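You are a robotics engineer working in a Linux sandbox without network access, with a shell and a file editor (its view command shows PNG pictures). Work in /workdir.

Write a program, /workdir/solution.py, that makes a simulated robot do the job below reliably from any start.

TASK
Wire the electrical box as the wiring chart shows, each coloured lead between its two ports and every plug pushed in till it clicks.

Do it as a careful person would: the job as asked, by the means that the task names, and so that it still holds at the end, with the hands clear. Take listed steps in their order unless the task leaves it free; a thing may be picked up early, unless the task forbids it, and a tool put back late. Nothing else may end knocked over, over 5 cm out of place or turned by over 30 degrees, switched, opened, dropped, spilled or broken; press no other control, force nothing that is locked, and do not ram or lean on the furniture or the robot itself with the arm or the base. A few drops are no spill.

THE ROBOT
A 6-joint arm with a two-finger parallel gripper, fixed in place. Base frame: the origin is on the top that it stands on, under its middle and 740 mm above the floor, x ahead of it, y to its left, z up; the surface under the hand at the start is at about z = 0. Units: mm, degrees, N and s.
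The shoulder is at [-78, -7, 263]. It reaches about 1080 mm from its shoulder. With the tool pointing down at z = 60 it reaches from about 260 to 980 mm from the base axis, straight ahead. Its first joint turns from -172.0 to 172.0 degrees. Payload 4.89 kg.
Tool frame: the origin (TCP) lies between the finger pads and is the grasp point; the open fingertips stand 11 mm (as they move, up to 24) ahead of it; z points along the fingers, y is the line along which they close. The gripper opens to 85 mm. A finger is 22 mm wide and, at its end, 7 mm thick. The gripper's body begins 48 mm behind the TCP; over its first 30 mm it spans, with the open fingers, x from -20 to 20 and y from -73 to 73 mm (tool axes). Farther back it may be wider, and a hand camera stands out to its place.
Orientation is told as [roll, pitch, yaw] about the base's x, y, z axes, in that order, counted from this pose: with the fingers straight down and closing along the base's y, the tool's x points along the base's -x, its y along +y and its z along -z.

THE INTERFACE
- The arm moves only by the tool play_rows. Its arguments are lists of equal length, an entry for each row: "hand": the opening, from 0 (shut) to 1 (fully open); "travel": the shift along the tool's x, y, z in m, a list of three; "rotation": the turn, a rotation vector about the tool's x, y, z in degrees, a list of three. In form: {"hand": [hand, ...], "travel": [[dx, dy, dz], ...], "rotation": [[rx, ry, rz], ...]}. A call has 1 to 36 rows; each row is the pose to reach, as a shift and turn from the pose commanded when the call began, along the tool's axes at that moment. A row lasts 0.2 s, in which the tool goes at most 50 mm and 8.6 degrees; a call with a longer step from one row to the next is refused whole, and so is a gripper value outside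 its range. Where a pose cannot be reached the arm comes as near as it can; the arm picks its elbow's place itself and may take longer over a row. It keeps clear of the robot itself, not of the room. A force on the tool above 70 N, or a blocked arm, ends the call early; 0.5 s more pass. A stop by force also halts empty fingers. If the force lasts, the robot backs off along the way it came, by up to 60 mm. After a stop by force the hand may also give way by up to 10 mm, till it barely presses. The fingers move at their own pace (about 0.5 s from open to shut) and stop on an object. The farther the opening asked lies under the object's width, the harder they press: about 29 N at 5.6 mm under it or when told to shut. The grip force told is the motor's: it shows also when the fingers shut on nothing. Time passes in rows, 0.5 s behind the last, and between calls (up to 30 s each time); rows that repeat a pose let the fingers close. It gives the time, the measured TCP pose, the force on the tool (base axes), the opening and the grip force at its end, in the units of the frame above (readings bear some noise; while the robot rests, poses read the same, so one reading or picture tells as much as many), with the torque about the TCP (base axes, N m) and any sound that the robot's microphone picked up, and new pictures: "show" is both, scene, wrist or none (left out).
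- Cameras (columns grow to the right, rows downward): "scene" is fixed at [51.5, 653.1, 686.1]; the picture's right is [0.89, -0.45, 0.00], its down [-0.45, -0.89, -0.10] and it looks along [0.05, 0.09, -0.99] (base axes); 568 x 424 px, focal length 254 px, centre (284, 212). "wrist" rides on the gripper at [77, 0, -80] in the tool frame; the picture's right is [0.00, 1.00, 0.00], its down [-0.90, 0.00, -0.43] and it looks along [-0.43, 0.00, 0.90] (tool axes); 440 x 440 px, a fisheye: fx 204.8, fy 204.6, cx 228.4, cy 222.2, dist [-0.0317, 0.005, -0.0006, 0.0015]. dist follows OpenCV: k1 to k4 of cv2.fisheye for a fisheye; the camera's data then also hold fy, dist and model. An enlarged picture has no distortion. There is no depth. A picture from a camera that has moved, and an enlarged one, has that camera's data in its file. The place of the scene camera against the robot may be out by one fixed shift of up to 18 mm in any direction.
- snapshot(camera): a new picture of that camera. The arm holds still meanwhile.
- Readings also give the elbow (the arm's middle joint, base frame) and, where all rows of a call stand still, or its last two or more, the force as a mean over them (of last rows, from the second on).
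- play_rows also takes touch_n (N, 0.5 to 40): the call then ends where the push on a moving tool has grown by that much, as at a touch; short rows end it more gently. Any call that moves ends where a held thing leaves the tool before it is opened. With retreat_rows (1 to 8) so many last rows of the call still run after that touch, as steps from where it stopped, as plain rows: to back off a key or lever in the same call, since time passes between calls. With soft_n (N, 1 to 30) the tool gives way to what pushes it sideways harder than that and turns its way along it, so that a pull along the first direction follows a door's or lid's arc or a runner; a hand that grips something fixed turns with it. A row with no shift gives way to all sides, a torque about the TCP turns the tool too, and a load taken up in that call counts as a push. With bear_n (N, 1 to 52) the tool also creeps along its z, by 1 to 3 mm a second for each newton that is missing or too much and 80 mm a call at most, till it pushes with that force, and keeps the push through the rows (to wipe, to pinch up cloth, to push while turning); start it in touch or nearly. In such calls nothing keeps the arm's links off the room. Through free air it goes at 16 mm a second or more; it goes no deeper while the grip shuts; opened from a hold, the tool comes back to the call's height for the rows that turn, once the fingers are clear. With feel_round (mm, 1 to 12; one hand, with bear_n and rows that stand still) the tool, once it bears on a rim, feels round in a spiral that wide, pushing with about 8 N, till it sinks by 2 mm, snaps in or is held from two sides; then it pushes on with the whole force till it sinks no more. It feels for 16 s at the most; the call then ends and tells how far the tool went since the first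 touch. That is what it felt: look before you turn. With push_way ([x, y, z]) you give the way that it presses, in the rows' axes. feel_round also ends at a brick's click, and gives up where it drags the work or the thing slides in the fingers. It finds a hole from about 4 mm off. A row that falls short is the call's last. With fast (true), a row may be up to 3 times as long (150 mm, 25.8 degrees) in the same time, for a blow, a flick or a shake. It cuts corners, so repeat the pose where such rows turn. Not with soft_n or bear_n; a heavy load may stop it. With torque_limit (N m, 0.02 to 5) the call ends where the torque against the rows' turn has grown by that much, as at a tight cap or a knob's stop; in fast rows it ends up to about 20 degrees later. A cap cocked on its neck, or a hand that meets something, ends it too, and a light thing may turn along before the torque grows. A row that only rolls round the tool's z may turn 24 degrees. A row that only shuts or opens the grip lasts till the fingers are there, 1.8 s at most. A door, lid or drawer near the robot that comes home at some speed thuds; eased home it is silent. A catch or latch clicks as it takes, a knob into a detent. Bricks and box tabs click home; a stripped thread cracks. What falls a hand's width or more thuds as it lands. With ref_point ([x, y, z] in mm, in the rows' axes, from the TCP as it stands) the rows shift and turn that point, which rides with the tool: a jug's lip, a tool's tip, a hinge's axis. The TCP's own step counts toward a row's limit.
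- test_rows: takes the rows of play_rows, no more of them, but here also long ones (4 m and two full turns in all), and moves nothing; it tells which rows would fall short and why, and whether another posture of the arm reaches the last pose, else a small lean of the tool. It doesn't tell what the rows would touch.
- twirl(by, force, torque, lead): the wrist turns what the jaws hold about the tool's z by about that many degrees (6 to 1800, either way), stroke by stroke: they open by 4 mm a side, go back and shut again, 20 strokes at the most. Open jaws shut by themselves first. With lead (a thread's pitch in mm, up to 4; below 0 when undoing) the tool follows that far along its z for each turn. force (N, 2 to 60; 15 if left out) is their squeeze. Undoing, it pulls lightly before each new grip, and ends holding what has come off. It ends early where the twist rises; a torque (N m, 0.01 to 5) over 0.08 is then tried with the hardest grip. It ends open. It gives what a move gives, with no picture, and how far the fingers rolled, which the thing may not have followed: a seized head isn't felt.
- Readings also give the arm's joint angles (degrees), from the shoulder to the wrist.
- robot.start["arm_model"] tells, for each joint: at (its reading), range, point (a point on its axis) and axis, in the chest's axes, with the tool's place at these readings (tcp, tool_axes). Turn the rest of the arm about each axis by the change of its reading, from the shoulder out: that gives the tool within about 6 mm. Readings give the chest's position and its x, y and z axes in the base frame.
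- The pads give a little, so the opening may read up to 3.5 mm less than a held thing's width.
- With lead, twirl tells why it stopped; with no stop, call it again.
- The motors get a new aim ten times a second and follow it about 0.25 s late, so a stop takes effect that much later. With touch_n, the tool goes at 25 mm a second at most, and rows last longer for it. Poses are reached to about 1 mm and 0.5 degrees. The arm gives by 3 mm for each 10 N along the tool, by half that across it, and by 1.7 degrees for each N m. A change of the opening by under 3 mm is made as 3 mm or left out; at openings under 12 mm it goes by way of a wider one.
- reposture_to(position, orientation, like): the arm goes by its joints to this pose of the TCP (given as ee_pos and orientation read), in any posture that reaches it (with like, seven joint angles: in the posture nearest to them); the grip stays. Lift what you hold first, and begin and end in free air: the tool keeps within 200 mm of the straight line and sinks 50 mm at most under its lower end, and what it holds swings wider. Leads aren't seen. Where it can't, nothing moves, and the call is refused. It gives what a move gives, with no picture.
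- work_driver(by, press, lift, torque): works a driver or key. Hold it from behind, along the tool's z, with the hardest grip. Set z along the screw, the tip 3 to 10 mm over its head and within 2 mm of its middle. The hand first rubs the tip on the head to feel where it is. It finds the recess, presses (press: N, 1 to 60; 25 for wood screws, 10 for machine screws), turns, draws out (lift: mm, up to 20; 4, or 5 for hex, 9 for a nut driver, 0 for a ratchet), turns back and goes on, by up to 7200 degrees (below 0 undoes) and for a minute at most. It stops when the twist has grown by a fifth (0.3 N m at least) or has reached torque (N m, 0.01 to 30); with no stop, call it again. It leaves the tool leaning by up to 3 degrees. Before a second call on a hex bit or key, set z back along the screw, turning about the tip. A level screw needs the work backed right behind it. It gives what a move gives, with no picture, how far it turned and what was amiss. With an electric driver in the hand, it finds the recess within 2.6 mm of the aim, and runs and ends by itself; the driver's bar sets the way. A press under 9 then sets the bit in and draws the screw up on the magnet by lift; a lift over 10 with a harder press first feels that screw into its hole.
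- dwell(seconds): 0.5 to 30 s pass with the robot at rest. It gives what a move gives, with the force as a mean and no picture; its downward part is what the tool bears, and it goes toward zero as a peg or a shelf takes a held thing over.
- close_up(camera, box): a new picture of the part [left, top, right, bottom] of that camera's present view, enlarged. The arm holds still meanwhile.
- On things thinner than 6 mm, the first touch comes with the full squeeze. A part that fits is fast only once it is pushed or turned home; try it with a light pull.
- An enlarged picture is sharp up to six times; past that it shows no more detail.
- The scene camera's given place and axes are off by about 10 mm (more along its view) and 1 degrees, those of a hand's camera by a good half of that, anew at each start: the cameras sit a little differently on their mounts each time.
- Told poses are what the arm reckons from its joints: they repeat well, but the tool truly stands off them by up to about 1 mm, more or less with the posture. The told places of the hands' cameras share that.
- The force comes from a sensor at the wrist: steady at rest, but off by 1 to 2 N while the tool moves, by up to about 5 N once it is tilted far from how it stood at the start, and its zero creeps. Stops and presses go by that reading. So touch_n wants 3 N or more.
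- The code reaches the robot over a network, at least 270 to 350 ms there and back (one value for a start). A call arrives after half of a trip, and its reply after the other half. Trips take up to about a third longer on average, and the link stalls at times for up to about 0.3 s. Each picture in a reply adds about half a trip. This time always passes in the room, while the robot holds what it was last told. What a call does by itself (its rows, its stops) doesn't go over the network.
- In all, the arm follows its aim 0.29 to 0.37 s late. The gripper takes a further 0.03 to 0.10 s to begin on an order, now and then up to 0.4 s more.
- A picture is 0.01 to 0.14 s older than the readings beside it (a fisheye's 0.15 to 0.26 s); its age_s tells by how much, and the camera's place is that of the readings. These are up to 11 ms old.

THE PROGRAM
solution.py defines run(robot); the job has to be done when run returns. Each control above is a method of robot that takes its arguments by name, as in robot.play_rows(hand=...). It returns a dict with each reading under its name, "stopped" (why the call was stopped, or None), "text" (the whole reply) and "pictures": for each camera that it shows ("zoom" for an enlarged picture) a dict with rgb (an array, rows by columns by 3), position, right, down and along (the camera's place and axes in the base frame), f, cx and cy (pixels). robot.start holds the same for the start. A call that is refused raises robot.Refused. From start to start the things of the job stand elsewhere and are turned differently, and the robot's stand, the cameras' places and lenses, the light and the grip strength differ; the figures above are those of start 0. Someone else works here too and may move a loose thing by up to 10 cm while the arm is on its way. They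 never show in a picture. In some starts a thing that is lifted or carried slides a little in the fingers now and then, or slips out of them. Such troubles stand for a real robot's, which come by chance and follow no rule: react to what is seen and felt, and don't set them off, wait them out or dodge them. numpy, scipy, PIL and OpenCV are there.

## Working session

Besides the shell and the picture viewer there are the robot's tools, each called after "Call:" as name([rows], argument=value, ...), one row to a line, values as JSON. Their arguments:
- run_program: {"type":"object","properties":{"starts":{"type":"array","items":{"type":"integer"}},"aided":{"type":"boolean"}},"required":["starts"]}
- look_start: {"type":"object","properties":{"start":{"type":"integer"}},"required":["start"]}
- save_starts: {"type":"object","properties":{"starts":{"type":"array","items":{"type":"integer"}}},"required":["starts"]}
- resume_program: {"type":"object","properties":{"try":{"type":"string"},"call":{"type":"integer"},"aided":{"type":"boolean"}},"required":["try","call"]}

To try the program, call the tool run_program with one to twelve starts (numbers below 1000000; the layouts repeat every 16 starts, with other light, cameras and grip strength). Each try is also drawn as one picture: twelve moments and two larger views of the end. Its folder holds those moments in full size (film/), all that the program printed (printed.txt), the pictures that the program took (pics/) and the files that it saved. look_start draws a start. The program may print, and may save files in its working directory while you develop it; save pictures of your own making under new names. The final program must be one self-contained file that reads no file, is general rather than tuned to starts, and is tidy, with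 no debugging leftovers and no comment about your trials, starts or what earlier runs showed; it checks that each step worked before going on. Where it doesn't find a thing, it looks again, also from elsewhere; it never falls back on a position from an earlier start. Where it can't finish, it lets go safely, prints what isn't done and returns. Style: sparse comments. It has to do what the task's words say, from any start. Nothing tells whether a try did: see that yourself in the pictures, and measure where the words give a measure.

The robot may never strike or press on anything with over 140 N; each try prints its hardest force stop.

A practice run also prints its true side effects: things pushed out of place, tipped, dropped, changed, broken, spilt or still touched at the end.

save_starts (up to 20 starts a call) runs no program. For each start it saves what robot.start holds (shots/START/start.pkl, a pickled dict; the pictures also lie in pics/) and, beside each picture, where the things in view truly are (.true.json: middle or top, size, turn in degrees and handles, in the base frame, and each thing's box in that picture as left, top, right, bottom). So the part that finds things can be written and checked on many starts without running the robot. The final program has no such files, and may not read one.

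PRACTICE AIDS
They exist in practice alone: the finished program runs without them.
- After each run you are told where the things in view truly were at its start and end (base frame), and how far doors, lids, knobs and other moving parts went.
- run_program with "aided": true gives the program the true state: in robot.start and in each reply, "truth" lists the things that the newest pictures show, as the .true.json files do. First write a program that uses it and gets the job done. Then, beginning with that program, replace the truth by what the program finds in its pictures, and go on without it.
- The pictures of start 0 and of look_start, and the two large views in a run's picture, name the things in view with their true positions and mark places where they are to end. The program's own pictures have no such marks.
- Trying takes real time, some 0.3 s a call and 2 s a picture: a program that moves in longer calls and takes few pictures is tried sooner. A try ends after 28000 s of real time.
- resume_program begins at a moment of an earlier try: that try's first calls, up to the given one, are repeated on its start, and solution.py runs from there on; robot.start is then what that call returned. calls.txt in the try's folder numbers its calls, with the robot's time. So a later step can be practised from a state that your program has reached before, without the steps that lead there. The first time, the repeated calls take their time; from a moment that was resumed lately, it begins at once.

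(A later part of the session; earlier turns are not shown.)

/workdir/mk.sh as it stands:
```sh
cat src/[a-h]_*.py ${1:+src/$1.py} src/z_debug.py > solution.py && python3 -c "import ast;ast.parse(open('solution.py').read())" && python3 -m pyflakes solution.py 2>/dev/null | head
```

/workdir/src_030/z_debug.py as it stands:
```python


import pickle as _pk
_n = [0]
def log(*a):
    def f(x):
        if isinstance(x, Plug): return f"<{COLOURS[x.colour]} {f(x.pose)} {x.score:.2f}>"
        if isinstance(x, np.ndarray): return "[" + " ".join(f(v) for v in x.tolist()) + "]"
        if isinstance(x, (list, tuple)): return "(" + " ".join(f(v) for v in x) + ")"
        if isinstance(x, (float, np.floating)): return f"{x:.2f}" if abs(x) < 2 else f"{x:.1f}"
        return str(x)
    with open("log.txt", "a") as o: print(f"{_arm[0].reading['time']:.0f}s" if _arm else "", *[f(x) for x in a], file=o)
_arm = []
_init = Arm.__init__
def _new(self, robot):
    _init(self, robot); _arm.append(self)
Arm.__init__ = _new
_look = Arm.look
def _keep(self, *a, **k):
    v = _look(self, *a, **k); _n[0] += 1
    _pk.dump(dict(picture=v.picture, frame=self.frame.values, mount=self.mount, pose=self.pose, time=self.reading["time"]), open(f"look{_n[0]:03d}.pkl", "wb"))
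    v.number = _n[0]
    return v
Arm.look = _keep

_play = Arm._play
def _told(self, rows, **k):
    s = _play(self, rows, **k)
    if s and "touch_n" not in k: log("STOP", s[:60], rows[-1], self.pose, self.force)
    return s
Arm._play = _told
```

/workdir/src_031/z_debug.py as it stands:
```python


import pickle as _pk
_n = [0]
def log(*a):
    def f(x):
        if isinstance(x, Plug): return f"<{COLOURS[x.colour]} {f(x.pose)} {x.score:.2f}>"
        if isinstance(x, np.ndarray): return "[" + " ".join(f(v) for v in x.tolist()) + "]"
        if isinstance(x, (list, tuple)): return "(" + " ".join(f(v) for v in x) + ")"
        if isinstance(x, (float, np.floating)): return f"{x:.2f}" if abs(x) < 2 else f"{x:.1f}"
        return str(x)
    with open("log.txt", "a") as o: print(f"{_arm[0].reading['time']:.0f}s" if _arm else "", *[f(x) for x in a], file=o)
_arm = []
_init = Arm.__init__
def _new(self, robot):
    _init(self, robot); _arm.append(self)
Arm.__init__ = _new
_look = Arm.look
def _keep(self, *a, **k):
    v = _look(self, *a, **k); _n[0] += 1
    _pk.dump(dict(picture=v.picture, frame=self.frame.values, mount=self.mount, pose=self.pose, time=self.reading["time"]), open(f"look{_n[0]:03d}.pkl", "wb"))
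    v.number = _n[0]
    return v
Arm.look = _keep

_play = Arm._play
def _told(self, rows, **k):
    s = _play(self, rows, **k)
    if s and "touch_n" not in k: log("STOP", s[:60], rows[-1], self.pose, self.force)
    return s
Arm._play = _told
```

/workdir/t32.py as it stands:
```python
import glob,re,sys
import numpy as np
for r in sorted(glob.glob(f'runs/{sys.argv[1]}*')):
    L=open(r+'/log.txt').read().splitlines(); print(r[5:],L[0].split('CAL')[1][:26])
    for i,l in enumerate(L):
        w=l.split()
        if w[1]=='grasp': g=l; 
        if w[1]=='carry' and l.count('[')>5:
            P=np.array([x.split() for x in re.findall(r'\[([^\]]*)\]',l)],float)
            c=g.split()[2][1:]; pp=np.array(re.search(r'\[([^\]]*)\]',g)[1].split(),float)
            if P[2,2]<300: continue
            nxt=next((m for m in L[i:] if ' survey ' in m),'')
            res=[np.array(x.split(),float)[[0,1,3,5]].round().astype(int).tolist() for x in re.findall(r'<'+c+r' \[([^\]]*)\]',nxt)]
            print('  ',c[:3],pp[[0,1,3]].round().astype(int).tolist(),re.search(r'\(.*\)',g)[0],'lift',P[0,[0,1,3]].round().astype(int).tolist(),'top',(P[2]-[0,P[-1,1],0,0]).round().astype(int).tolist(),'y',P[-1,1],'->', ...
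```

```bash
cd /workdir && sh mk.sh && wc -l src/*.py solution.py && python3 rep.py 033 && python3 t32.py 033
```

```text
   167 src/a_base.py
   239 src/b_arm.py
   133 src/c_bench.py
   228 src/d_plugs.py
    53 src/e_chart.py
   157 src/f_table.py
   660 src/g_job.py
    37 src/x_collect.py
    27 src/x_feel.py
    23 src/x_force.py
    33 src/x_hang.py
    31 src/x_hang2.py
    42 src/x_lay.py
    23 src/x_t.py
     2 src/x_under.py
    11 src/y_resume.py
    31 src/z_debug.py
  1668 solution.py
  3565 total
033_start16 |0y=0|1b=3|2w=2|3g=5|4o=4|5r=1 FAIL
033_start17 |0b~|1r NOTIN~|2r=1|3y~|4y~|5y~|6y~|7o~|8o~|9o~|10o~|11o~|12o~|13w=2|14y~|15y~|16b~|17b=3|18y~|19y~|20o~|21o~|22y NOTIN~|23y=0|24o STOPR~|25g~|26g~|27g moved|28g~|29g~|30g~ nohold|34g finger nohold|38g nocarry|41TUGo|42g~|43g=5|44o~|45o~ FAIL
033_start18 |0o=4|1r=1|2y=0|3w~|4w=2|5b STOPR=3|6g~|7g=5 FAIL
033_start19 |0o=4|1r=1|2y=0|3g=5|4w~|5w~|6w~|7w~|8w=2|9b~|10b=3 FAIL
033_start20 |0b=3|1o=4|2w=2|3r=1|4g=5|5y=0 GONE5|6g~|7g=5 FAIL
033_start21 |0o=4|1r=1|2y=0|3w=2|4b=3|5g=5 FAIL
033_start23 |0y=0|1r=1|2b=3|3o=4|4g=5|5w=2 FAIL
033_start24 |0r~|1b=3|2g=5|3w=2|4r=1|5y~|6y~|7y~|8y~|9y~|10o~|11o=4|12y~|13y~|14y~|15y~|16y~|18y~|19y~ FAIL
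033_start25 |0r=1|1y=0|2b=3|3o=4|4g=5|5w=2 FAIL
033_start26 |0y=0|1o=4|2r~|3r=1|4w=2|5b=3|6g~|7g~|8g=5 FAIL
033_start27 |0y=0|1o=4|2r=1|3w=2|4b=3|5g~|6g=5 FAIL
033_start95 |0o=4|1r=1|2y=0|3b=3|4g STOPR STOPR~|5g=5|6w~|7w=2 FAIL
033_start16  [220.0 600.0 0.70 -0.06] 
   yel [-45, -98, -11] (0 35 0) lift [-90, -46, -11] top [-225, 50, 390, 0] y 160.0 -> [[-229, 66, 94]]
   blu [-93, -194, -8] (0 35 0) lift [-90, -142, -8] top [-225, 130, 390, 0] y -32.0 -> [[-271, 106, 110]]
   whi [-160, -290, -12] (0 35 0) lift [-118, -168, -9] top [-225, 130, 390, 0] y 32.0 -> [[-271, 107, 109]]
   gre [-32, 217, 8] (0 29 0) lift [-90, 217, 8] top [-225, 130, 390, 0] y -160.0 -> [[-258, 124, 105]]
   ora [-50, 115, 1] (0 41 0) lift [-90, 91, 1] top [-225, -90, 390, 0] y -96.0 -> [[-266, -76, -106]]
   red [-161, 134, 28] (0 35 0) lift [-155, 181, 28] top [-225, 90, 390, 0] y 96.0 -> [[-280, 70, 119]]
033_start17  [601.3 -80.5 0.52 90.0] [
   red [-205, 178, 37] (180 -41 0) lift [-144, 136, 36] top [-233, -74, 390, 35] y 96.0 -> [[-98, -1, -12], [-261, -123, -93]]
   red [-205, 178, 37] (180 -41 0) lift [-144, 136, 36] top [-233, -114, 390, 35] y 96.0 -> [[-98, -1, -12], [-261, -123, -93]]
   whi [-159, -259, -4] (0 35 0) lift [-133, -124, -1] top [-233, -74, 360, 35] y 32.0 -> [[-279, -109, -126]]
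   yel [-199, -141, 38] (0 -15 0) lift [-141, -107, 48] top [-233, 114, 390, -35] y 160.0 -> [[-230, 124, -137], [-93, -2, -43]]
   blu [-165, -200, -1] (0 29 0) lift [-137, -144, 0] top [-233, -34, 390, 35] y -32.0 -> [[-253, -76, -113]]
   yel [-170, 157, -73] (180 -41 0) lift [-190, 289, -73] top [-233, -114, 390, 35] y 160.0 -> [[-238, -50, -48], [-99, -1, 2]]
   yel [-170, 157, -73] (180 -41 0) lift [-190, 289, -73] top [-233, -114, 390, 35] y 160.0 -> [[-238, -50, -48], [-99, -1, 2]]
   gre [-112, 151, -140] (0 0 0) lift [-90, 122, -140] top [-233, 89, 390, -35] y -135.0 -> [[-86, -4, -180], [-119, 9, -154]]
   gre [-128, -140, -144] (0 0 0) lift [-102, -109, -144] top [-233, -34, 390, 35] y -160.0 -> [[-247, -91, -146], [-73, -6, -22]]
033_start18  [599.9 -218.7 0.04 -90.0]
   ora [-47, 139, 12] (0 35 0) lift [-90, 190, 12] top [-225, 130, 390, 0] y -96.0 -> [[-264, 116, 117]]
   red [-46, 245, 18] (0 35 0) lift [-90, 295, 18] top [-225, 130, 390, 0] y 96.0 -> [[-261, 110, 118]]
   yel [-46, -59, 0] (180 -52 0) lift [-90, -7, 0] top [-225, 130, 390, 0] y 160.0 -> [[-267, 101, 121]]
   whi [-166, -294, -42] (0 35 0) lift [-110, -200, -42] top [-225, 130, 390, 0] y 32.0 -> [[-246, 80, 130]]
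   blu [-64, -294, -15] (0 41 0) lift [-90, -245, -15] top [-225, 130, 390, 0] y -32.0 -> [[-282, 89, 117]]
   gre [-106, 281, 9] (0 35 0) lift [-90, 251, 6] top [-225, 130, 390, 0] y -160.0 -> [[-259, 104, 113]]
033_start19  [600.8 -218.8 1.09 -90.0]
   ora [-82, 87, -2] (0 35 0) lift [-90, 139, -2] top [-225, 130, 390, 0] y -96.0 -> [[-264, 106, 110]]
   red [-162, 166, -25] (0 35 0) lift [-105, 212, -25] top [-225, 130, 390, 0] y 96.0 -> [[-262, 108, 117]]
   yel [-113, -65, -2] (0 35 0) lift [-90, -13, -2] top [-225, 90, 390, 0] y 160.0 -> [[-291, 64, 128]]
   gre [-48, 234, -36] (0 35 0) lift [-90, 193, -26] top [-225, 130, 390, 0] y -160.0 -> [[-247, 118, 110]]
   whi [14, -417, 12] (0 -15 0) lift [-90, -365, 12] top [-225, 155, 390, 0] y 7.0 -> [[-284, 126, 114], [-92, 17, -14]]
   whi [-109, -57, -38] (0 29 0) lift [-190, 117, -40] top [-225, 130, 390, 0] y 32.0 -> [[-292, 71, 128]]
   blu [-48, -254, 35] (0 0 0) lift [-90, -211, 35] top [-225, 130, 390, 0] y -32.0 -> [[-100, 0, 28], [-291, 71, 100]]
033_start20  [649.9 168.6 1.21 89.8] [
   blu [-152, -145, -22] (0 35 0) lift [-142, -193, -22] top [-225, -130, 390, 0] y -32.0 -> [[-260, -116, -114]]
   ora [-94, 154, 7] (0 35 0) lift [-90, 102, 7] top [-225, -90, 390, 0] y -96.0 -> [[-216, -64, -85]]
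   whi [-19, -290, 13] (0 35 0) lift [-90, -136, 5] top [-225, -130, 360, 0] y 32.0 -> [[-261, -102, -113]]
   red [-62, 280, 2] (0 35 0) lift [-90, 229, 3] top [-225, -130, 390, 0] y 96.0 -> [[-270, -125, -106]]
   gre [-192, 135, 44] (0 35 0) lift [-130, 97, 45] top [-225, -50, 390, 0] y -160.0 -> [[-219, -79, -82]]
   yel [-60, -155, 7] (0 41 0) lift [-90, -206, 7] top [-225, -130, 390, 0] y 160.0 -> [[-261, -105, -116]]
   gre [-135, 157, -56] (0 35 0) lift [-121, 188, -56] top [-225, 130, 390, 0] y -160.0 -> [[-297, 103, 117]]
033_start21  [650.5 -218.7 0.48 -89.9]
   ora [-125, 58, 7] (0 35 0) lift [-101, 110, 7] top [-225, 130, 390, 0] y -96.0 -> [[-269, 103, 112]]
   red [-51, 115, 35] (0 35 0) lift [-90, 157, 35] top [-225, 130, 390, 0] y 96.0 -> [[-240, 121, 147]]
   yel [-125, -48, 33] (0 35 0) lift [-123, -4, 33] top [-225, 50, 390, 0] y 160.0 -> [[-272, 61, 123]]
   whi [-172, -310, -27] (0 35 0) lift [-104, -270, -27] top [-225, 130, 390, 0] y 32.0 -> [[-261, 111, 114]]
   blu [-130, -222, 10] (0 35 0) lift [-129, -174, 10] top [-225, 130, 390, 0] y -32.0 -> [[-265, 114, 116]]
   gre [-34, 312, 6] (0 35 0) lift [-90, 255, 4] top [-225, 130, 390, 0] y -160.0 -> [[-263, 110, 112]]
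033_start23  [219.4 598.7 0.75 -0.05] 
   yel [-96, -56, 29] (0 35 0) lift [-90, -101, 29] top [-225, -130, 390, 0] y 160.0 -> [[-257, -106, -112]]
   red [-52, 64, -18] (0 35 0) lift [-90, 114, -18] top [-225, 90, 390, 0] y 96.0 -> [[-262, 86, 108]]
   blu [-154, -182, -18] (0 35 0) lift [-106, -140, -17] top [-225, 130, 390, 0] y -32.0 -> [[-296, 92, 125]]
   ora [-129, 99, -13] (0 35 0) lift [-90, 150, -12] top [-225, 130, 390, 0] y -96.0 -> [[-272, 110, 121]]
   gre [-188, 273, 17] (0 35 0) lift [-173, 226, 12] top [-225, 130, 390, 0] y -160.0 -> [[-264, 109, 115]]
   whi [-122, -290, 8] (0 35 0) lift [-99, -167, 6] top [-225, 130, 390, 0] y 32.0 -> [[-271, 103, 112]]
033_start24  [220.5 599.5 0.51 0.04] [
   blu [-165, -114, -7] (0 35 0) lift [-129, -63, -6] top [-233, 114, 390, -35] y -32.0 -> [[-280, 131, 123]]
   gre [-64, 257, 14] (0 35 0) lift [-90, 215, 10] top [-233, 114, 390, -35] y -160.0 -> [[-254, 130, 110]]
   whi [-230, -277, -30] (0 35 0) lift [-174, -232, -30] top [-233, 74, 390, -35] y 32.0 -> [[-276, 104, 122]]
   red [-141, 139, -9] (0 29 0) lift [-108, 78, -4] top [-233, 34, 360, -35] y 96.0 -> [[-60, 100, 25]]
   ora [-99, -107, -13] (0 35 0) lift [-90, -52, -13] top [-233, 114, 390, -35] y -96.0 -> [[-258, 123, 117]]
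   yel [-109, -70, -25] (0 15 0) lift [-105, 8, -10] top [-233, 59, 360, -35] y 135.0 -> [[-78, 1, -1], [-204, 120, 54]]
033_start25  [543.9 234.2 0.93 -45.0] 
   red [-213, 126, -27] (0 35 0) lift [-160, 172, -27] top [-225, 130, 390, 0] y 96.0 -> [[-270, 104, 118]]
   yel [-58, -202, -13] (0 35 0) lift [-90, -152, -13] top [-225, 130, 390, 0] y 160.0 -> [[-242, 102, 106]]
   blu [-26, -68, 16] (0 35 0) lift [-90, -17, 16] top [-225, 130, 390, 0] y -32.0 -> [[-263, 110, 110]]
   ora [-92, 32, 22] (0 35 0) lift [-90, 79, 22] top [-225, 130, 390, 0] y -96.0 -> [[-263, 106, 116]]
   gre [-55, 217, -4] (0 35 0) lift [-90, 217, -4] top [-225, 130, 390, 0] y -160.0 -> [[-231, 58, 62]]
   whi [-232, -281, 8] (0 35 0) lift [-190, -92, 3] top [-225, 130, 360, 0] y 32.0 -> [[-256, 105, 112]]
033_start26  [339.9 -579.2 1.16 -135.0
   yel [-55, -122, 3] (0 35 0) lift [-90, -70, 3] top [-225, 50, 390, 0] y 160.0 -> [[-271, 60, 116]]
   ora [-86, 61, 1] (0 35 0) lift [-90, 113, 1] top [-225, 130, 390, 0] y -96.0 -> [[-272, 97, 103]]
   red [-138, 45, 28] (0 35 0) lift [-148, 132, 28] top [-225, 90, 390, 0] y 96.0 -> [[-275, 45, 118]]
   whi [-193, -329, -1] (0 35 0) lift [-162, -276, -1] top [-225, 130, 390, 0] y 32.0 -> [[-293, 101, 125]]
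   blu [-31, -280, 18] (0 35 0) lift [-90, -229, 18] top [-225, 130, 390, 0] y -32.0 -> [[-268, 114, 129]]
   gre [-30, 214, 4] (0 15 0) lift [-90, 214, 5] top [-225, 155, 390, 0] y -185.0 -> [[-302, 99, 110], [-99, -1, 25]]
033_start27  [268.8 -579.4 0.73 -135.0
   yel [-90, -34, -35] (0 35 0) lift [-90, 8, -35] top [-218, 172, 390, 45] y 160.0 -> [[-231, 87, 103]]
   ora [-36, 70, 27] (0 35 0) lift [-90, 118, 27] top [-218, 172, 390, 45] y -96.0 -> [[-248, 87, 112]]
   red [-24, 230, -21] (0 35 0) lift [-90, 187, -21] top [-218, -172, 390, -45] y 96.0 -> [[-263, -64, -118]]
   whi [-150, -239, 5] (0 35 0) lift [-118, -188, 6] top [-218, 172, 390, 45] y 32.0 -> [[-245, 93, 106]]
   blu [-70, -187, 9] (0 35 0) lift [-90, -136, 9] top [-218, 172, 390, 45] y -32.0 -> [[-298, 76, 120]]
   gre [-51, 305, -27] (0 0 0) lift [-90, 246, -19] top [-218, 197, 390, 45] y -185.0 -> [[-236, 77, 79], [-104, -1, 30]]
033_start95  [600.3 -80.3 0.35 89.8] [
   ora [-79, 111, 21] (0 35 0) lift [-90, 62, 21] top [-218, -172, 390, -45] y -96.0 -> [[-252, -89, -101]]
   red [-142, 220, 11] (0 35 0) lift [-102, 170, 11] top [-218, -172, 390, -45] y 96.0 -> [[-257, -84, -101]]
   yel [-107, -16, -2] (0 35 0) lift [-90, -60, -2] top [-218, -172, 390, -45] y 160.0 -> [[-239, -82, -90]]
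   blu [-104, -172, 13] (0 35 0) lift [-90, -155, 9] top [-218, -172, 390, -45] y -32.0 -> [[-245, -95, -108]]
   gre [-78, 352, 37] (0 15 0) lift [-90, 310, 37] top [-218, -92, 390, -45] y -160.0 -> [[-118, -6, -58], [-269, -23, -103]]
   gre [-118, -165, -58] (0 35 0) lift [-190, -183, -58] top [-218, -132, 390, -45] y -160.0 -> [[-274, -64, -108]]
   whi [-148, -289, 22] (0 0 0) lift [-99, -227, 15] top [-218, -197, 390, -45] y 57.0 -> [[-91, -1, -27], [-217, -117, -86]]
```

```bash
cd /workdir && cat src/g_job.py | head -520
```

```text
# ---------------------------------------------------------------- holding a plug

SEATED = -16.5
SEARCH = ((0, 0), (0, 1.2), (0, -1.2), (1.2, 0), (-1.2, 0), (0, 2.5), (0, -2.5))
SIDE_FACE = grid([-15.5, 0, -6.5], [1, 0, 0], [0, 0, 1], 32, 14)


def plug_at(port, depth):
    return pose_at(PORTS[port] + [depth, 0, 0])


def before(port):
    """Where a plug waits to go in: a little high, so that it hides the hole from the camera."""
    return shifted(plug_at(port, -44), 7.5 * UP)


class Hand:
    """Takes plugs, carries them and pushes them home. The grip is the tool's pose in the held plug's axes."""

    def __init__(self, arm, tint):
        self.arm, self.tint = arm, tint
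        self.held = self.grip = self.way_out = self.taken_at = None
        self.cords = []
        self.roll = 52.0

    def look(self, points, margin=4.0):
        return Sight(self.arm.look(points, margin), self.tint)

    @property
    def plug_pose(self):
        return compose(self.arm.pose, inverse(self.grip))

    def approach(self, pose):
        """The offset from which the open hand can come to a pose, from above or along its fingers; or None."""
        if self.arm.clearance(pose, GRASP_OPENING) < 4:
            return None
        for offset in (45 * UP, -45 * tool_axes(pose)[:, 2]):
            poses = [shifted(pose, share * offset) for share in np.linspace(0, 1, 6)]
            if self.arm.within_joints(poses) and self.arm.clearance(poses, GRASP_OPENING, True, False, self.cords) > 3:
                return offset
        return None

    def suits(self, port, grip):
        """Whether the hand, with this grip, can push a plug home."""
        pose = compose(plug_at(port, SEATED), grip)
        across, _, along = tool_axes(pose).T
        front = pose[0] + FINGER_TIP * along[0] + FINGER_HALF * abs(across[0])
        face = SIDE_FACE + [SEATED, 0, 0] + PORTS[port] - pose[:3]
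        bite = np.sum((np.abs(face @ across) < FINGER_HALF) & (face @ along < FINGER_TIP))
        return front < -1.5 and along[0] > 0.2 and bite > 45 and self.arm.within_joints(pose) and self.arm.clearance(pose, 18) > 4

    def close_on(self, plug, grasp, offset):
        """Comes down on a plug from the offset and grips it."""
        arm, pose = self.arm, grasp.pose(plug)
        arm.go([shifted(pose, 0.4 * offset)], step=15)
        if arm.follow([pose], step=5, touch_n=6):
            if np.linalg.norm(arm.pose[:3] - pose[:3]) > 3:
                raise Trouble("a finger came down on something")
            pose = shifted(pose, 3 * UP)
            arm.go([pose], rest=1)
            log("TOUCHED")
        arm.grip(0)
        log("width", arm.width, arm.pose - arm.unwound(pose), arm.force)
        if not 12 < arm.width < 24:
            arm.follow([shifted(pose, 6 * UP)])
            raise Trouble("the fingers did not close on the plug")
        lift = np.linalg.norm((pose - compose(plug.upright, grasp.local(plug)))[:3])
        self.held, self.grip = plug, shifted(grasp.local(plug, True), lift * UP)
        self.way_out, self.taken_at = 0.7 * offset, arm.pose

    @property
    def holds_flat(self):
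        return abs(self.arm.width - 2 * BODY[1]) < 0.65

    def winding(self, poses):
        """How far the wrist would turn the held plug on a way through poses of its own."""
        return np.ptp([self.arm.unwound(compose(pose, self.grip))[3] for pose in poses])

    def move(self, poses, **options):
        """Moves the held plug through poses of its own; returns why it was stopped, or None."""
        stopped = self.arm.follow([compose(pose, self.grip) for pose in poses], **options)
        if self.arm.width < 10:
            self.grip = None
            raise Trouble("the plug slipped out")
        return stopped

    def carry(self, ways):
        """Draws the plug out and takes the first clear way, a list of legs (poses, step, ease); false if there is none."""
        arm = self.arm
        out = shifted(self.plug_pose, self.way_out)
        for way in ways:
            poses = [compose(pose, self.grip) for pose in [out] + [pose for leg in way for pose in leg[0]]]
            if arm.within_joints(poses) and arm.clearance(arm.line(poses[0], poses[1:], 15.0), 18) > 4 and arm.reaches(poses):
                log("carry", *[pose[:4] for leg in way for pose in leg[0]])
                for leg, step, ease in [([out], 15, 2), *way]:
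                    stopped = self.move(leg, step=step, ease=ease)
                    if stopped:
                        raise Trouble(stopped)
                return True
        return False

    def check_grip(self):
        """Sees how the plug sits in the fingers; returns how far that moved its nose."""
        expected = Plug(self.held.colour, self.plug_pose)
        sight = self.look(expected.points(CORNERS * [24, 16, 16]))
        sight.chroma *= ramp(sight.light - np.percentile(sight.light, 90), -1.15, -0.85)
        from_above = sight.view.place[0] > expected.place[0] - 40
        freedom = np.array([2, 0.5, 0.3, 1, 0.4, 1] if from_above else [2, 0.5, 1, 1, 2, 1])
        fits = [fit_plug(Plug(expected.colour, expected.pose + [0, 0, 0, 0, tilt, 0]), [sight],
                         (spread, 0.4, spread, 0.5, 2 * spread, 0.5), (2.0, 1.0, 0.5, 0.3), (expected.pose, freedom))
                for tilt, spread in ((0, 1.0), (-10, 4.0), (10, 4.0))]
        seen = max(fits, key=lambda fit: fit.score - strain(fit.pose, expected.pose, freedom) / 2)
        log("held", sight.view.number, seen.pose - expected.pose, [f.score for f in fits], self.arm.width)
        if seen.score < 0.2:
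            raise Trouble("the plug was not seen in the fingers")
        self.grip = compose(inverse(seen.pose), self.arm.pose)
        return np.linalg.norm((seen.points([26, 0, 0]) - expected.points([26, 0, 0]))[1:])

    def line_up(self, port):
        """Holds the plug before its port; false if it has slid too far in the fingers to be pushed home."""
        for _ in range(3):
            self.move([before(port)], step=8, rest=2)
            moved = self.check_grip()
            if not self.suits(port, self.grip):
                log("SLID")
                return False
            if moved < 2:
                break
        return True

    def push_home(self, port, offset=0.0):
        """Pushes the held plug in, bearing down a little as the arm gives upwards; returns if its nose entered and if it clicked."""
        arm = self.arm
        arm.heard = ""
        self.move([shifted(plug_at(port, SEATED + 3.5), offset)], step=2.5, touch_n=13, rest=1)
        log("push", self.plug_pose[0], arm.force, arm.heard)
        entered = self.plug_pose[0] > SEATED - 6
        if entered:
            arm.press(unit(np.array([1, 0, -0.25])), 28)
            log("press", self.plug_pose[0], arm.force, arm.heard, self.plug_pose[1:] - plug_at(port, 0)[1:])
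            arm.follow([shifted(arm.pose, [0.38 * np.clip(arm.force[0], -19, -10), 0, 0])], rest=1)
            log("eased", self.plug_pose[0], arm.force)
        return entered, "snap" in arm.heard

    def insert(self, port):
        """Pushes the plug in and lets it go; without a click, tries a little to each side. False if it is still held."""
        self.way_out = np.array([-40.0, 0, 10])
        offsets = list(SEARCH)
        while offsets and self.line_up(port):
            offset = np.array([0, *offsets.pop(0)])
            near = shifted(plug_at(port, -34), offset)
            self.move([near], step=8, rest=2)
            self.arm.settle(compose(near, self.grip))
            entered, clicked = self.push_home(port, offset)
            if clicked:
                self.release()
                return True
            if entered:
                offsets.sort(key=lambda pair: pair[1] >= 0)
            self.move([near], step=6)
        log("NOTIN")
        return False

    def press_again(self, plug, port):
        """Takes a plug that stands out of its port and pushes it home."""
        for grasp in PLUGGING_GRASPS:
            grip = grasp.local(plug, True)
            pose = compose(plug.pose, grip)
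            if self.suits(port, grip) and self.arm.travel(shifted(pose, -45 * tool_axes(pose)[:, 2]), GRASP_OPENING, then=[pose]):
                self.arm.go([pose], step=5, touch_n=6)
                self.arm.grip(0)
                self.held, self.grip = plug, grip
                self.push_home(port)
                self.release()
                return
        raise Trouble("no grasp reaches the plug in its port")

    def take_cord(self, colour, pose):
        """Pinches a cord that lies below the hand."""
        points = pose[:3] * [1, 1, 0] + grid([-8, -12, 3], [1, 0, 0], [0, 1, 0], 17, 25) @ turn(pose[3:]).T
        across = self.look(points, 10).leads(points)[colour].mean(1)
        if not 2 < across.sum() < 12:
            raise Trouble("the cord is not where it was")
        self.arm.go([shifted(pose, (np.average(np.arange(25), weights=across) - 12) * ahead(pose[3] + 90))], step=5, opening=18, touch_n=6)
        self.arm.grip(0)
        log("cord", across.sum(), self.arm.width)
        if not 0.8 < self.arm.width < 8:
            raise Trouble("the fingers did not close on the cord")

    def release(self):
        """Opens the fingers where they are and draws them back, along their length or upwards."""
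        arm = self.arm
        arm.grip(max(GRASP_OPENING, arm.width + 6))
        self.grip = None
        pose = arm.to_bench(*arm.aim)
        back, up = shifted(pose, -45 * tool_axes(pose)[:, 2]), shifted(pose, 45 * UP)
        arm.follow([back if pose[0] > -70 or arm.clearance(back, GRASP_OPENING) > 10 else up], step=15, rest=1)

    def lay_down(self, place):
        """Sets the held plug on the table; one that is held by its wide faces is rolled over."""
        arm = self.arm
        poses = [pose_at([*place[:2], 22], place[3], 0, roll) for roll in (self.roll, -self.roll) if arm.width < 16]
        poses = [pose for pose in poses if arm.clearance([compose(shifted(pose, up * UP), self.grip) for up in (6, 30)], GRASP_OPENING) > 4
                 and arm.reaches([compose(pose, self.grip)])]
        pose = poses[0] if poses else pose_at([*place[:2], BODY[2] + 0.5], place[3])
        self.roll *= -1 if poses else 1
        while arm.clearance(compose(pose, self.grip), GRASP_OPENING) < 3 and pose[2] < 60:
            pose[2] += 2
        self.move([shifted(pose, 12 * UP)], step=15)
        if self.move([pose], step=4, touch_n=4):
            self.move([shifted(self.plug_pose, 4 * UP)], rest=1)
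        self.release()

    def let_go(self):
        """Lays down what is still held, in the open, and draws the hand back."""
        if self.grip is not None and self.arm.width > 10:
            now = self.plug_pose
            place = now if now[2] < 25 else pose_at((np.clip(now[0], -270, -160), now[1], 30), now[3])
            try:
                self.move([pose_at((*place[:2], now[2]), now[3]), place], step=25)
                self.lay_down(place)
                return
            except Trouble:
                pass
        if self.arm.pose[2] < 140 or self.arm.opening < GRASP_OPENING:
            self.release()


# ---------------------------------------------------------------- the job

HANG = 390.0
LANE = -220.0
LAID_CORD = np.array([(-20, 0), (-80, -12), (-150, -68), (-180, -66), (-203, -35), (-235, 100)])
SURVEY_POSES = np.array([(-93, 0, 350, 0, 0, 0), (-130, 90, 330, 15, 0, 0), (-130, -90, 300, -15, 0, 0)], float)
INSPECTION_POSES = np.array([(-70, 0, 250, 0, 20, 0), (-80, 40, 260, 10, 20, 0), (-80, -40, 260, -10, 20, 0)], float)
GAUGE_POSES = np.array([(50, 0, 330, 0, 0, 0), (45, 25, 270, 0, 0, 0), (20, 0, 300, 0, 0, 0)], float)
TOP_FACE = grid([-12, -5, BODY[2]], [4, 0, 0], [0, 5, 0], 7, 3)
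HOPELESS = 14.0
TUG = 5.5
CROSSING = 5.0
ROUNDS = 80
PATIENCE = 12


class Job:
    def __init__(self, arm):
        self.arm = arm
        self.seated = {}
        self.tried = set()
        self.laid = np.zeros(len(COLOURS))
        self.attempts = [collections.Counter() for _ in COLOURS]
        self.misses = []
        self.presses = collections.Counter()
        self.gauged = False
        find_box(arm)
        self.far = -np.sign((arm.frame.axes.T @ -arm.frame.origin)[1])
        self.visit(SURVEY_POSES, 0)
        self.hand = Hand(arm, neutral_tint(arm.look(GROUND)))
        self.wiring = read_chart(arm, self.hand.tint)
        self.furniture = list(arm.solids)
        log("chart", self.wiring.ravel(), arm.solids[-1].place)

    def open_ports(self, colour):
        return [port for port in self.wiring[colour] if port not in self.seated]

    def anchor(self, colour):
        """Where the cord of a lead leaves its one seated plug, or None."""
        return next((PORTS[port] + [-40, 0, 0] for port in self.wiring[colour] if port in self.seated), None)

    def note(self, port, colour):
        """Records the colour seated in a port, or with None that the port is empty."""
        self.seated.pop(port, None)
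        if colour is not None:
            self.seated[port] = Plug(colour, plug_at(port, SEATED))
        self.arm.solids = self.furniture + [Block((-21, -8, -6), (16, 8, 6), plug.pose) for plug in self.seated.values()]
        self.hand.cords = [Block((-75, -10, -25), (-16, 10, 4), plug.pose) if port > 5 else Block((-45, -3, -8), (-16, 3, 2), plug.pose)
                           for port, plug in self.seated.items()]

    def tries_at(self, colour, place, reach=15):
        """How often a plug of this colour has been gone for, in vain, at about this place."""
        return sum(other == colour and np.linalg.norm((there - place)[:2]) < reach for other, there in self.misses)

    def visit(self, poses, vantage):
        if not any(self.arm.travel(pose, GRASP_OPENING) for pose in np.roll(poses, -vantage, 0)):
            raise Trouble("there is no way to a place above the mat")

    def port_sights(self, ports):
        """Enlarged pictures of these ports, one for each half of the box, as (port, sight)."""
        for half in ([port for port in sorted(ports) if side * PORTS[port, 1] > 0] for side in (1, -1)):
            if half:
                yield from itertools.product(half, [self.hand.look(PORTS[half, None] + [-15, 0, 0] + CORNERS * [32, 20, 10])])

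    def inspect(self, vantage):
        """Sees which of the ports worked on still hold their plugs."""
        self.visit(INSPECTION_POSES, vantage)
        for port, sight in self.port_sights(self.tried):
            plug = Plug(int(np.argwhere(self.wiring == port)[0, 0]), plug_at(port, SEATED))
            shown = sight.view.sample(plug.points(TOP_FACE), sight.mask(plug.colour)).mean()
            hole = hole_response(sight.view, PORTS[port], 2, 2, 4)[0].max()
            there = shown > 0.3 and hole < 0.75
            if not there and port in self.seated or there and (shown < 0.6 or hole > 0.55): log("GONE" if not there else "doubt", port, shown, hole, sight.view.number)
            self.note(port, plug.colour if there else None)

    def gauge(self):
        """Looks down on the plugs; returns those that stand out of their ports, by port."""
        proud = dict(self.seated)
        for vantage in (0, 1):
            self.visit(GAUGE_POSES, vantage)
            fits = {port: fit_plug(self.seated[port], [sight], (2.5, 0.5, 0, 1.5, 0, 0), (2.0, 1.0, 0.5))
                    for port, sight in self.port_sights(self.seated)}
            log("gauge", *[f"{port}:{fit.place[0] - SEATED:.1f}/{fit.heading:.1f}/{fit.score:.2f}" for port, fit in sorted(fits.items())])
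            usual = np.median([fit.place[0] for fit in fits.values()])
            proud = {port: fits[port] for port in proud if fits[port].place[0] < usual - 0.55 and self.presses[port] < 2}
            if not proud:
                break
        return proud

    def survey(self, vantage):
        self.visit(SURVEY_POSES, vantage)
        reach = 470 if vantage == 0 else 540
        spans = [(135, reach), (-165, 165), (-reach, -135)]
        sights = [self.hand.look(np.array([[x, y, 0] for x in (TABLE_EDGE, 50) for y in span])) for span in spans]
        wanted = [len(self.open_ports(colour)) for colour in range(len(COLOURS))]
        self.table = Table(sights, spans, wanted, list(self.seated.values()), self.furniture,
                           lambda plug: 0.15 * self.tries_at(plug.colour, plug.place))
        log("survey", sights[0].view.number, *self.table.plugs)

    def curl(self, plug):
        """The side to which the cord bends from this plug: 1 for its left, -1 for its right."""
        other = self.table.partner(plug)
        return self.far if other is None else math.copysign(1, (other.place - plug.place) @ plug.axes[:, 1])

    def laying_costs(self):
        """By loose lead and side of its curl, what laying it next and the rest after it would cross and cover."""
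        table, loose = self.table, frozenset(colour for colour in range(len(COLOURS)) if self.anchor(colour) is None)
        crossed, covered, handles = {}, {}, {}
        for colour, side in itertools.product(loose, (-1, 1)):
            cord = LAID_CORD * [1, side] + [0, PORTS[self.wiring[colour, 0], 1]]
            crossed[colour, side] = {other: ramp(table.litter([other], cord, 24), 0.2, 1.5) for other in loose}
            covered[colour, side] = table.beside(band(cord, 4) | band(cord[:2], 30), 26)
            handles[colour, side] = {plug for plug in table.plugs if plug.colour == colour and self.curl(plug) == side}
        against = np.interp(self.far * PORTS[self.wiring[:, 0], 1], (-160, -32), (2.5, 7.0))
        over = {(colour, other): self.burden(colour, [other]) for colour in loose for other in loose}

        def laying(colour, side, left, barred):
            left = left - {colour}
            barred = frozenset(plug for plug in barred | covered[colour, side] if plug.colour in left)
            return against[colour] * (side != self.far) + 2.5 * sum(crossed[colour, side][other] for other in left) + rest(left, barred)

        @functools.cache
        def rest(left, barred):
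            return min((laying(colour, side, left, barred) + 10 * (handles[colour, side] <= barred) + CROSSING * sum(over[colour, other] for other in left)
                        for colour in left for side in (-1, 1)), default=0.0)
        barred = table.beside(table.masks[[colour for colour in range(len(COLOURS)) if colour not in loose]].any(0), 22)
        costs = {key: laying(*key, loose, barred) for key in crossed}
        return {key: cost - min(costs.values()) for key, cost in costs.items()}

    def direct(self, plug, grasp, port):
        """Whether a grasp serves to push the plug home, with no long way round for the wrist."""
        if plug.on_side or grasp not in PLUGGING_GRASPS or grasp.lean[0] and (grasp.low > 2 or abs(plug.upright[4]) > 5):
            return False
        grip = grasp.local(plug, True)
        swing = self.arm.unwound(grasp.pose(plug))[3] - self.arm.unwound(compose(plug_at(port, SEATED), grip))[3]
        return abs(swing) < 200 and self.hand.suits(port, grip)

    def grasps(self, plug, sight, port):
        """The clear grasps of a plug as (cost, grasp, approach), best first; needing a second pick costs more."""
        around = surroundings(plug, sight, self.table.others(plug), [other.colour for other in self.seated.values()])
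        costs = np.array([grasp.cost(self.direct(plug, grasp, port)) + grasp.obstruction(plug, around)
                          + 0.5 * self.attempts[plug.colour][grasp.lean] + HOPELESS * (plug.on_side and abs(grasp.lean[1]) > 20)
                          for grasp in GRASPS])
        for k in np.argsort(costs)[:150]:
            offset = self.hand.approach(GRASPS[k].pose(plug))
            if offset is not None:
                yield costs[k], GRASPS[k], offset

    def on_top(self, colour):
        self.laid[colour] = self.laid.max() + 1

    def burden(self, colour, others):
        """How many of the other leads lie over this one: those laid later; for untouched leads, the pictures tell."""
        def lead(other):
            seen = 0 if self.laid[colour] and self.laid[other] else self.table.breaks(colour, other) - self.table.breaks(other, colour)
            return seen or self.laid[other] - self.laid[colour]
        return sum(lead(other) > 0 for other in others if other != colour and self.table.meet(colour, other))

    def in_lane(self, plug):
        """Whether a loose lead lies stretched out already, with this plug in front of its port."""
        other = self.table.partner(plug)
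        aside = abs(plug.place[1] - PORTS[self.wiring[plug.colour, 0], 1])
        return other is not None and other.place[0] < min(-190, plug.place[0] - 60) and aside < 40 and abs(wrap(plug.heading)) < 35

    def due(self):
        """The next port of each lead that is to be filled now; plugs in the upper row would bar the hand from the lower."""
        ports = {colour: self.open_ports(colour)[0] for colour in range(len(COLOURS))
                 if self.open_ports(colour) and self.attempts[colour]["all"] < PATIENCE}
        return {colour: port for colour, port in ports.items() if port < 6} or ports

    def choose(self, due):
        """The lead that is best worked on next, and its plug to take; without a plug, its cord is to be taken."""
        laying, options = self.laying_costs(), []
        for colour, port in due.items():
            costs = [(TUG + 3 * self.attempts[colour]["tug"] + laying.get((colour, self.far), 0) + 4 * (port < 6), None)]
            for plug in [plug for plug in self.table.plugs if plug.colour == colour]:
                cost = next(self.grasps(plug, self.table.sight_of(plug), port), (HOPELESS,))[0] + 3 * max(0, 0.8 - plug.score)
                if cost + 3 * self.tries_at(plug.colour, plug.place) < HOPELESS:
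                    cost += 3 * self.tries_at(plug.colour, plug.place) + (-4 if self.in_lane(plug) else laying.get((colour, self.curl(plug)), 0))
                    costs.append((cost - 2 * (port > 5) * ramp(plug.place[0], -210, -160), plug))
            cost, plug = min(costs, key=lambda pair: pair[0])
            cost += CROSSING * (1 + (port > 5)) * self.burden(colour, due) + 0.4 * self.attempts[colour]["all"]
            if port < 6:
                cost += 0.4 * sum(0 < self.far * (PORTS[other, 1] - PORTS[port, 1]) < 130 for other in due.values())
            options.append((cost, colour, plug))
        log("costs", [(COLOURS[c], cost, self.burden(c, due), "tug" * (p is None)) for cost, c, p in options])
        return min(options, key=lambda option: option[0])[1:]

    def examine(self, plug):
        """Looks at a plug from nearby."""
        inward = unit(np.array([-170, 0, 0]) - plug.place * [1, 1, 0] + 1e-3)
        views = itertools.product((0, 60, 120), (plug.heading, 0), (130, 190))
        if not any(self.arm.travel(pose_at(plug.place + inward * aside + UP * height - ahead(heading) * 10, heading, 10), GRASP_OPENING)
                   for aside, heading, height in views):
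            raise Trouble("there is no way to look at the plug")
        sight = self.hand.look(plug.place + CORNERS * [58, 58, 0])
        found = find_plugs(sight, plug.colour, plug.place[:2] - 25, plug.place[:2] + 25, list(self.seated.values()), self.furniture)
        found = [p for p in found if p.score > (0.45 if p.colour != WHITE else 0.55 if on_mat(p.place, -25) else 0.7)]
        log("examine", sight.view.number, *found)
        if not found:
            raise Trouble("the plug is not where it was")
        return settle_plug(max(found, key=lambda p: p.score - np.linalg.norm(p.place - plug.place) / 60), [sight]), sight

    def reach_for(self, plug, sight, port):
        """Brings the open hand before a plug, for the best grasp that the arm can reach."""
        refused = set()
        for cost, grasp, offset in self.grasps(plug, sight, port):
            if cost > HOPELESS:
                raise Trouble("other leads lie on the plug")
            pose = grasp.pose(plug)
            if grasp.lean not in refused and self.arm.travel(shifted(pose, offset), GRASP_OPENING, then=[pose]):
                self.attempts[plug.colour][grasp.lean] += 1
                log("grasp", plug, cost, grasp.lean, grasp.along, grasp.low, offset)
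                return grasp, offset
            refused.add(grasp.lean)
        raise Trouble("no grasp reaches the plug")

    def pick(self, plug, port):
        """Takes hold of a plug; true if the hold serves to push it home."""
        plug, sight = self.examine(plug)
        sights = [sight]
        for _ in range(3):
            grasp, offset = self.reach_for(plug, sight, port)
            sights.append(self.hand.look(plug.place + CORNERS * [30, 30, 7]))
            planned, plug = plug, settle_plug(plug, sights)
            log("nearer", sights[-1].view.number, plug)
            if plug.score < 0.65 * planned.score or np.linalg.norm(plug.place - planned.place) > 10:
                raise Trouble("the plug has been moved")
            if plug.on_side == planned.on_side and self.hand.approach(grasp.pose(plug)) is not None:
                self.hand.close_on(plug, grasp, offset)
                self.on_top(plug.colour)
                return self.hand.holds_flat and self.direct(plug, grasp, port) and self.hand.suits(port, self.hand.grip)
        raise Trouble("the plug lies otherwise than it seemed")

    def lane_ways(self, port, goal):
        """Ways that lift a loose lead clear, slowly lest it swing, and lay its other end flat behind the lane of the port."""
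        hand, plug, y = self.hand, self.hand.held, PORTS[port, 1]
        landing = [pose_at((-100, y, 70)), goal]
        if hand.plug_pose[2] > 30 or self.in_lane(plug):
            yield [(landing, 20, 3)]
        side, below = self.curl(plug), (self.table.partner(plug) or plug).place
        for turned, (inward, height), x in itertools.product((60, 40, 20, 0), ((0.0, HANG), (0.3, HANG), (0.6, HANG - 30)), (LANE, LANE + 25)):
            lift = pose_at((np.clip(below[0] + 30, -190, -90), below[1] * (1 - inward), 280), plug.upright[3] * (1 - inward))
            if hand.winding([hand.plug_pose, lift]) > 150:
                lift[3] = plug.heading
            top = pose_at(np.array([x, y + side * 110 * (1 - inward), height]) + 45 * ahead(side * turned), side * turned)
            down = [shifted(top, -50 * UP), pose_at((x + 25, y, 170), 0.8 * top[3]), *landing]
            if hand.winding(down) < 150:
                yield [([lift], 30, 3), ([raised(lift, height)], 8, 2), ([top], 22, 5), (down, 25, 5)]

    def low_ways(self, goal):
        """Ways to a place in front of the box that keep a plugged cord slack, and draw it out from under others first."""
        now, anchor = self.hand.plug_pose, self.anchor(self.hand.held.colour)
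        height = goal[2] + 30 if goal[2] > 30 else 45
        among_cords = self.hand.cords and now[0] > -165 and abs(now[1]) < 260
        hub = goal[:2] if anchor is None else anchor[:2] - [150 if among_cords else 110, 0]
        for share, back in ((0.8 if among_cords else 0.3, 0), (0.6, 0), (0.3, 40), (0.9, 40)):
            start = pose_at([*(now[:2] + share * (hub - now[:2]) - [back, 0]), 115 if among_cords else min(height, 100)], now[3])
            yield [([raised(now, 115)] * bool(among_cords and now[2] < 30) + [start, pose_at((min(goal[0], -120), goal[1], height), goal[3]),
                     shifted(goal, [-35 * (goal[2] > 30), 0, 10]), goal], 30, 3)]

    def resting_places(self):
        """Places that suit the cord of the held plug, each with the turn that leads there without a loop."""
        plug, anchor = self.hand.held, self.anchor(self.hand.held.colour)
        if anchor is None:
            heading = np.clip(wrap(plug.heading), -45, 45)
            for x, y in itertools.product(range(-110, -201, -30), range(-280, 281, 20)):
                yield pose_at((x, y, 30), heading), heading - wrap(plug.heading)
            return
        bent = wrap(plug.heading + 180)
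        if abs(bent) > 120 and bent * (plug.place[1] - anchor[1]) > 0:
            bent -= math.copysign(360, bent)
        for side, (x, heading), aside in itertools.product((-1, 1), ((-195, 65), (-220, 85), (-245, 100), (-265, 115)), (30, 60, 90, 120, 145)):
            yield pose_at((x, anchor[1] + side * aside, 30), side * heading), side * (heading - 180) - bent

    def crowding(self, place):
        """How much of other leads lies where the held plug would be laid and taken again."""
        strangers = [colour for colour in range(len(COLOURS)) if colour != self.hand.held.colour]
        return self.table.litter(strangers, [place[:3] - 20 * ahead(place[3]), place[:3] + 10 * ahead(place[3])], 65)

    def serves(self, place, port, flip):
        """Whether a plug laid at a place could be taken there, with the hand turned so, and pushed home."""
        there = Plug(0, pose_at([*place[:2], BODY[2]], place[3]))
        grasp = next((grasp for grasp in PLUGGING_GRASPS[::4] if grasp.lean[0] == flip and self.direct(there, grasp, port)), None)
        poses = [shifted(grasp.pose(there), [0, 25 * side, 0]) for side in (-1, 1) if grasp]
        return bool(poses) and all(self.hand.approach(pose) is not None for pose in poses) and self.arm.reaches(poses)

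    def free_places(self, port):
        """Places with little else on them, from which the held plug can be taken for its port; best first."""
        arm, hand, plug = self.arm, self.hand, self.hand.held
```

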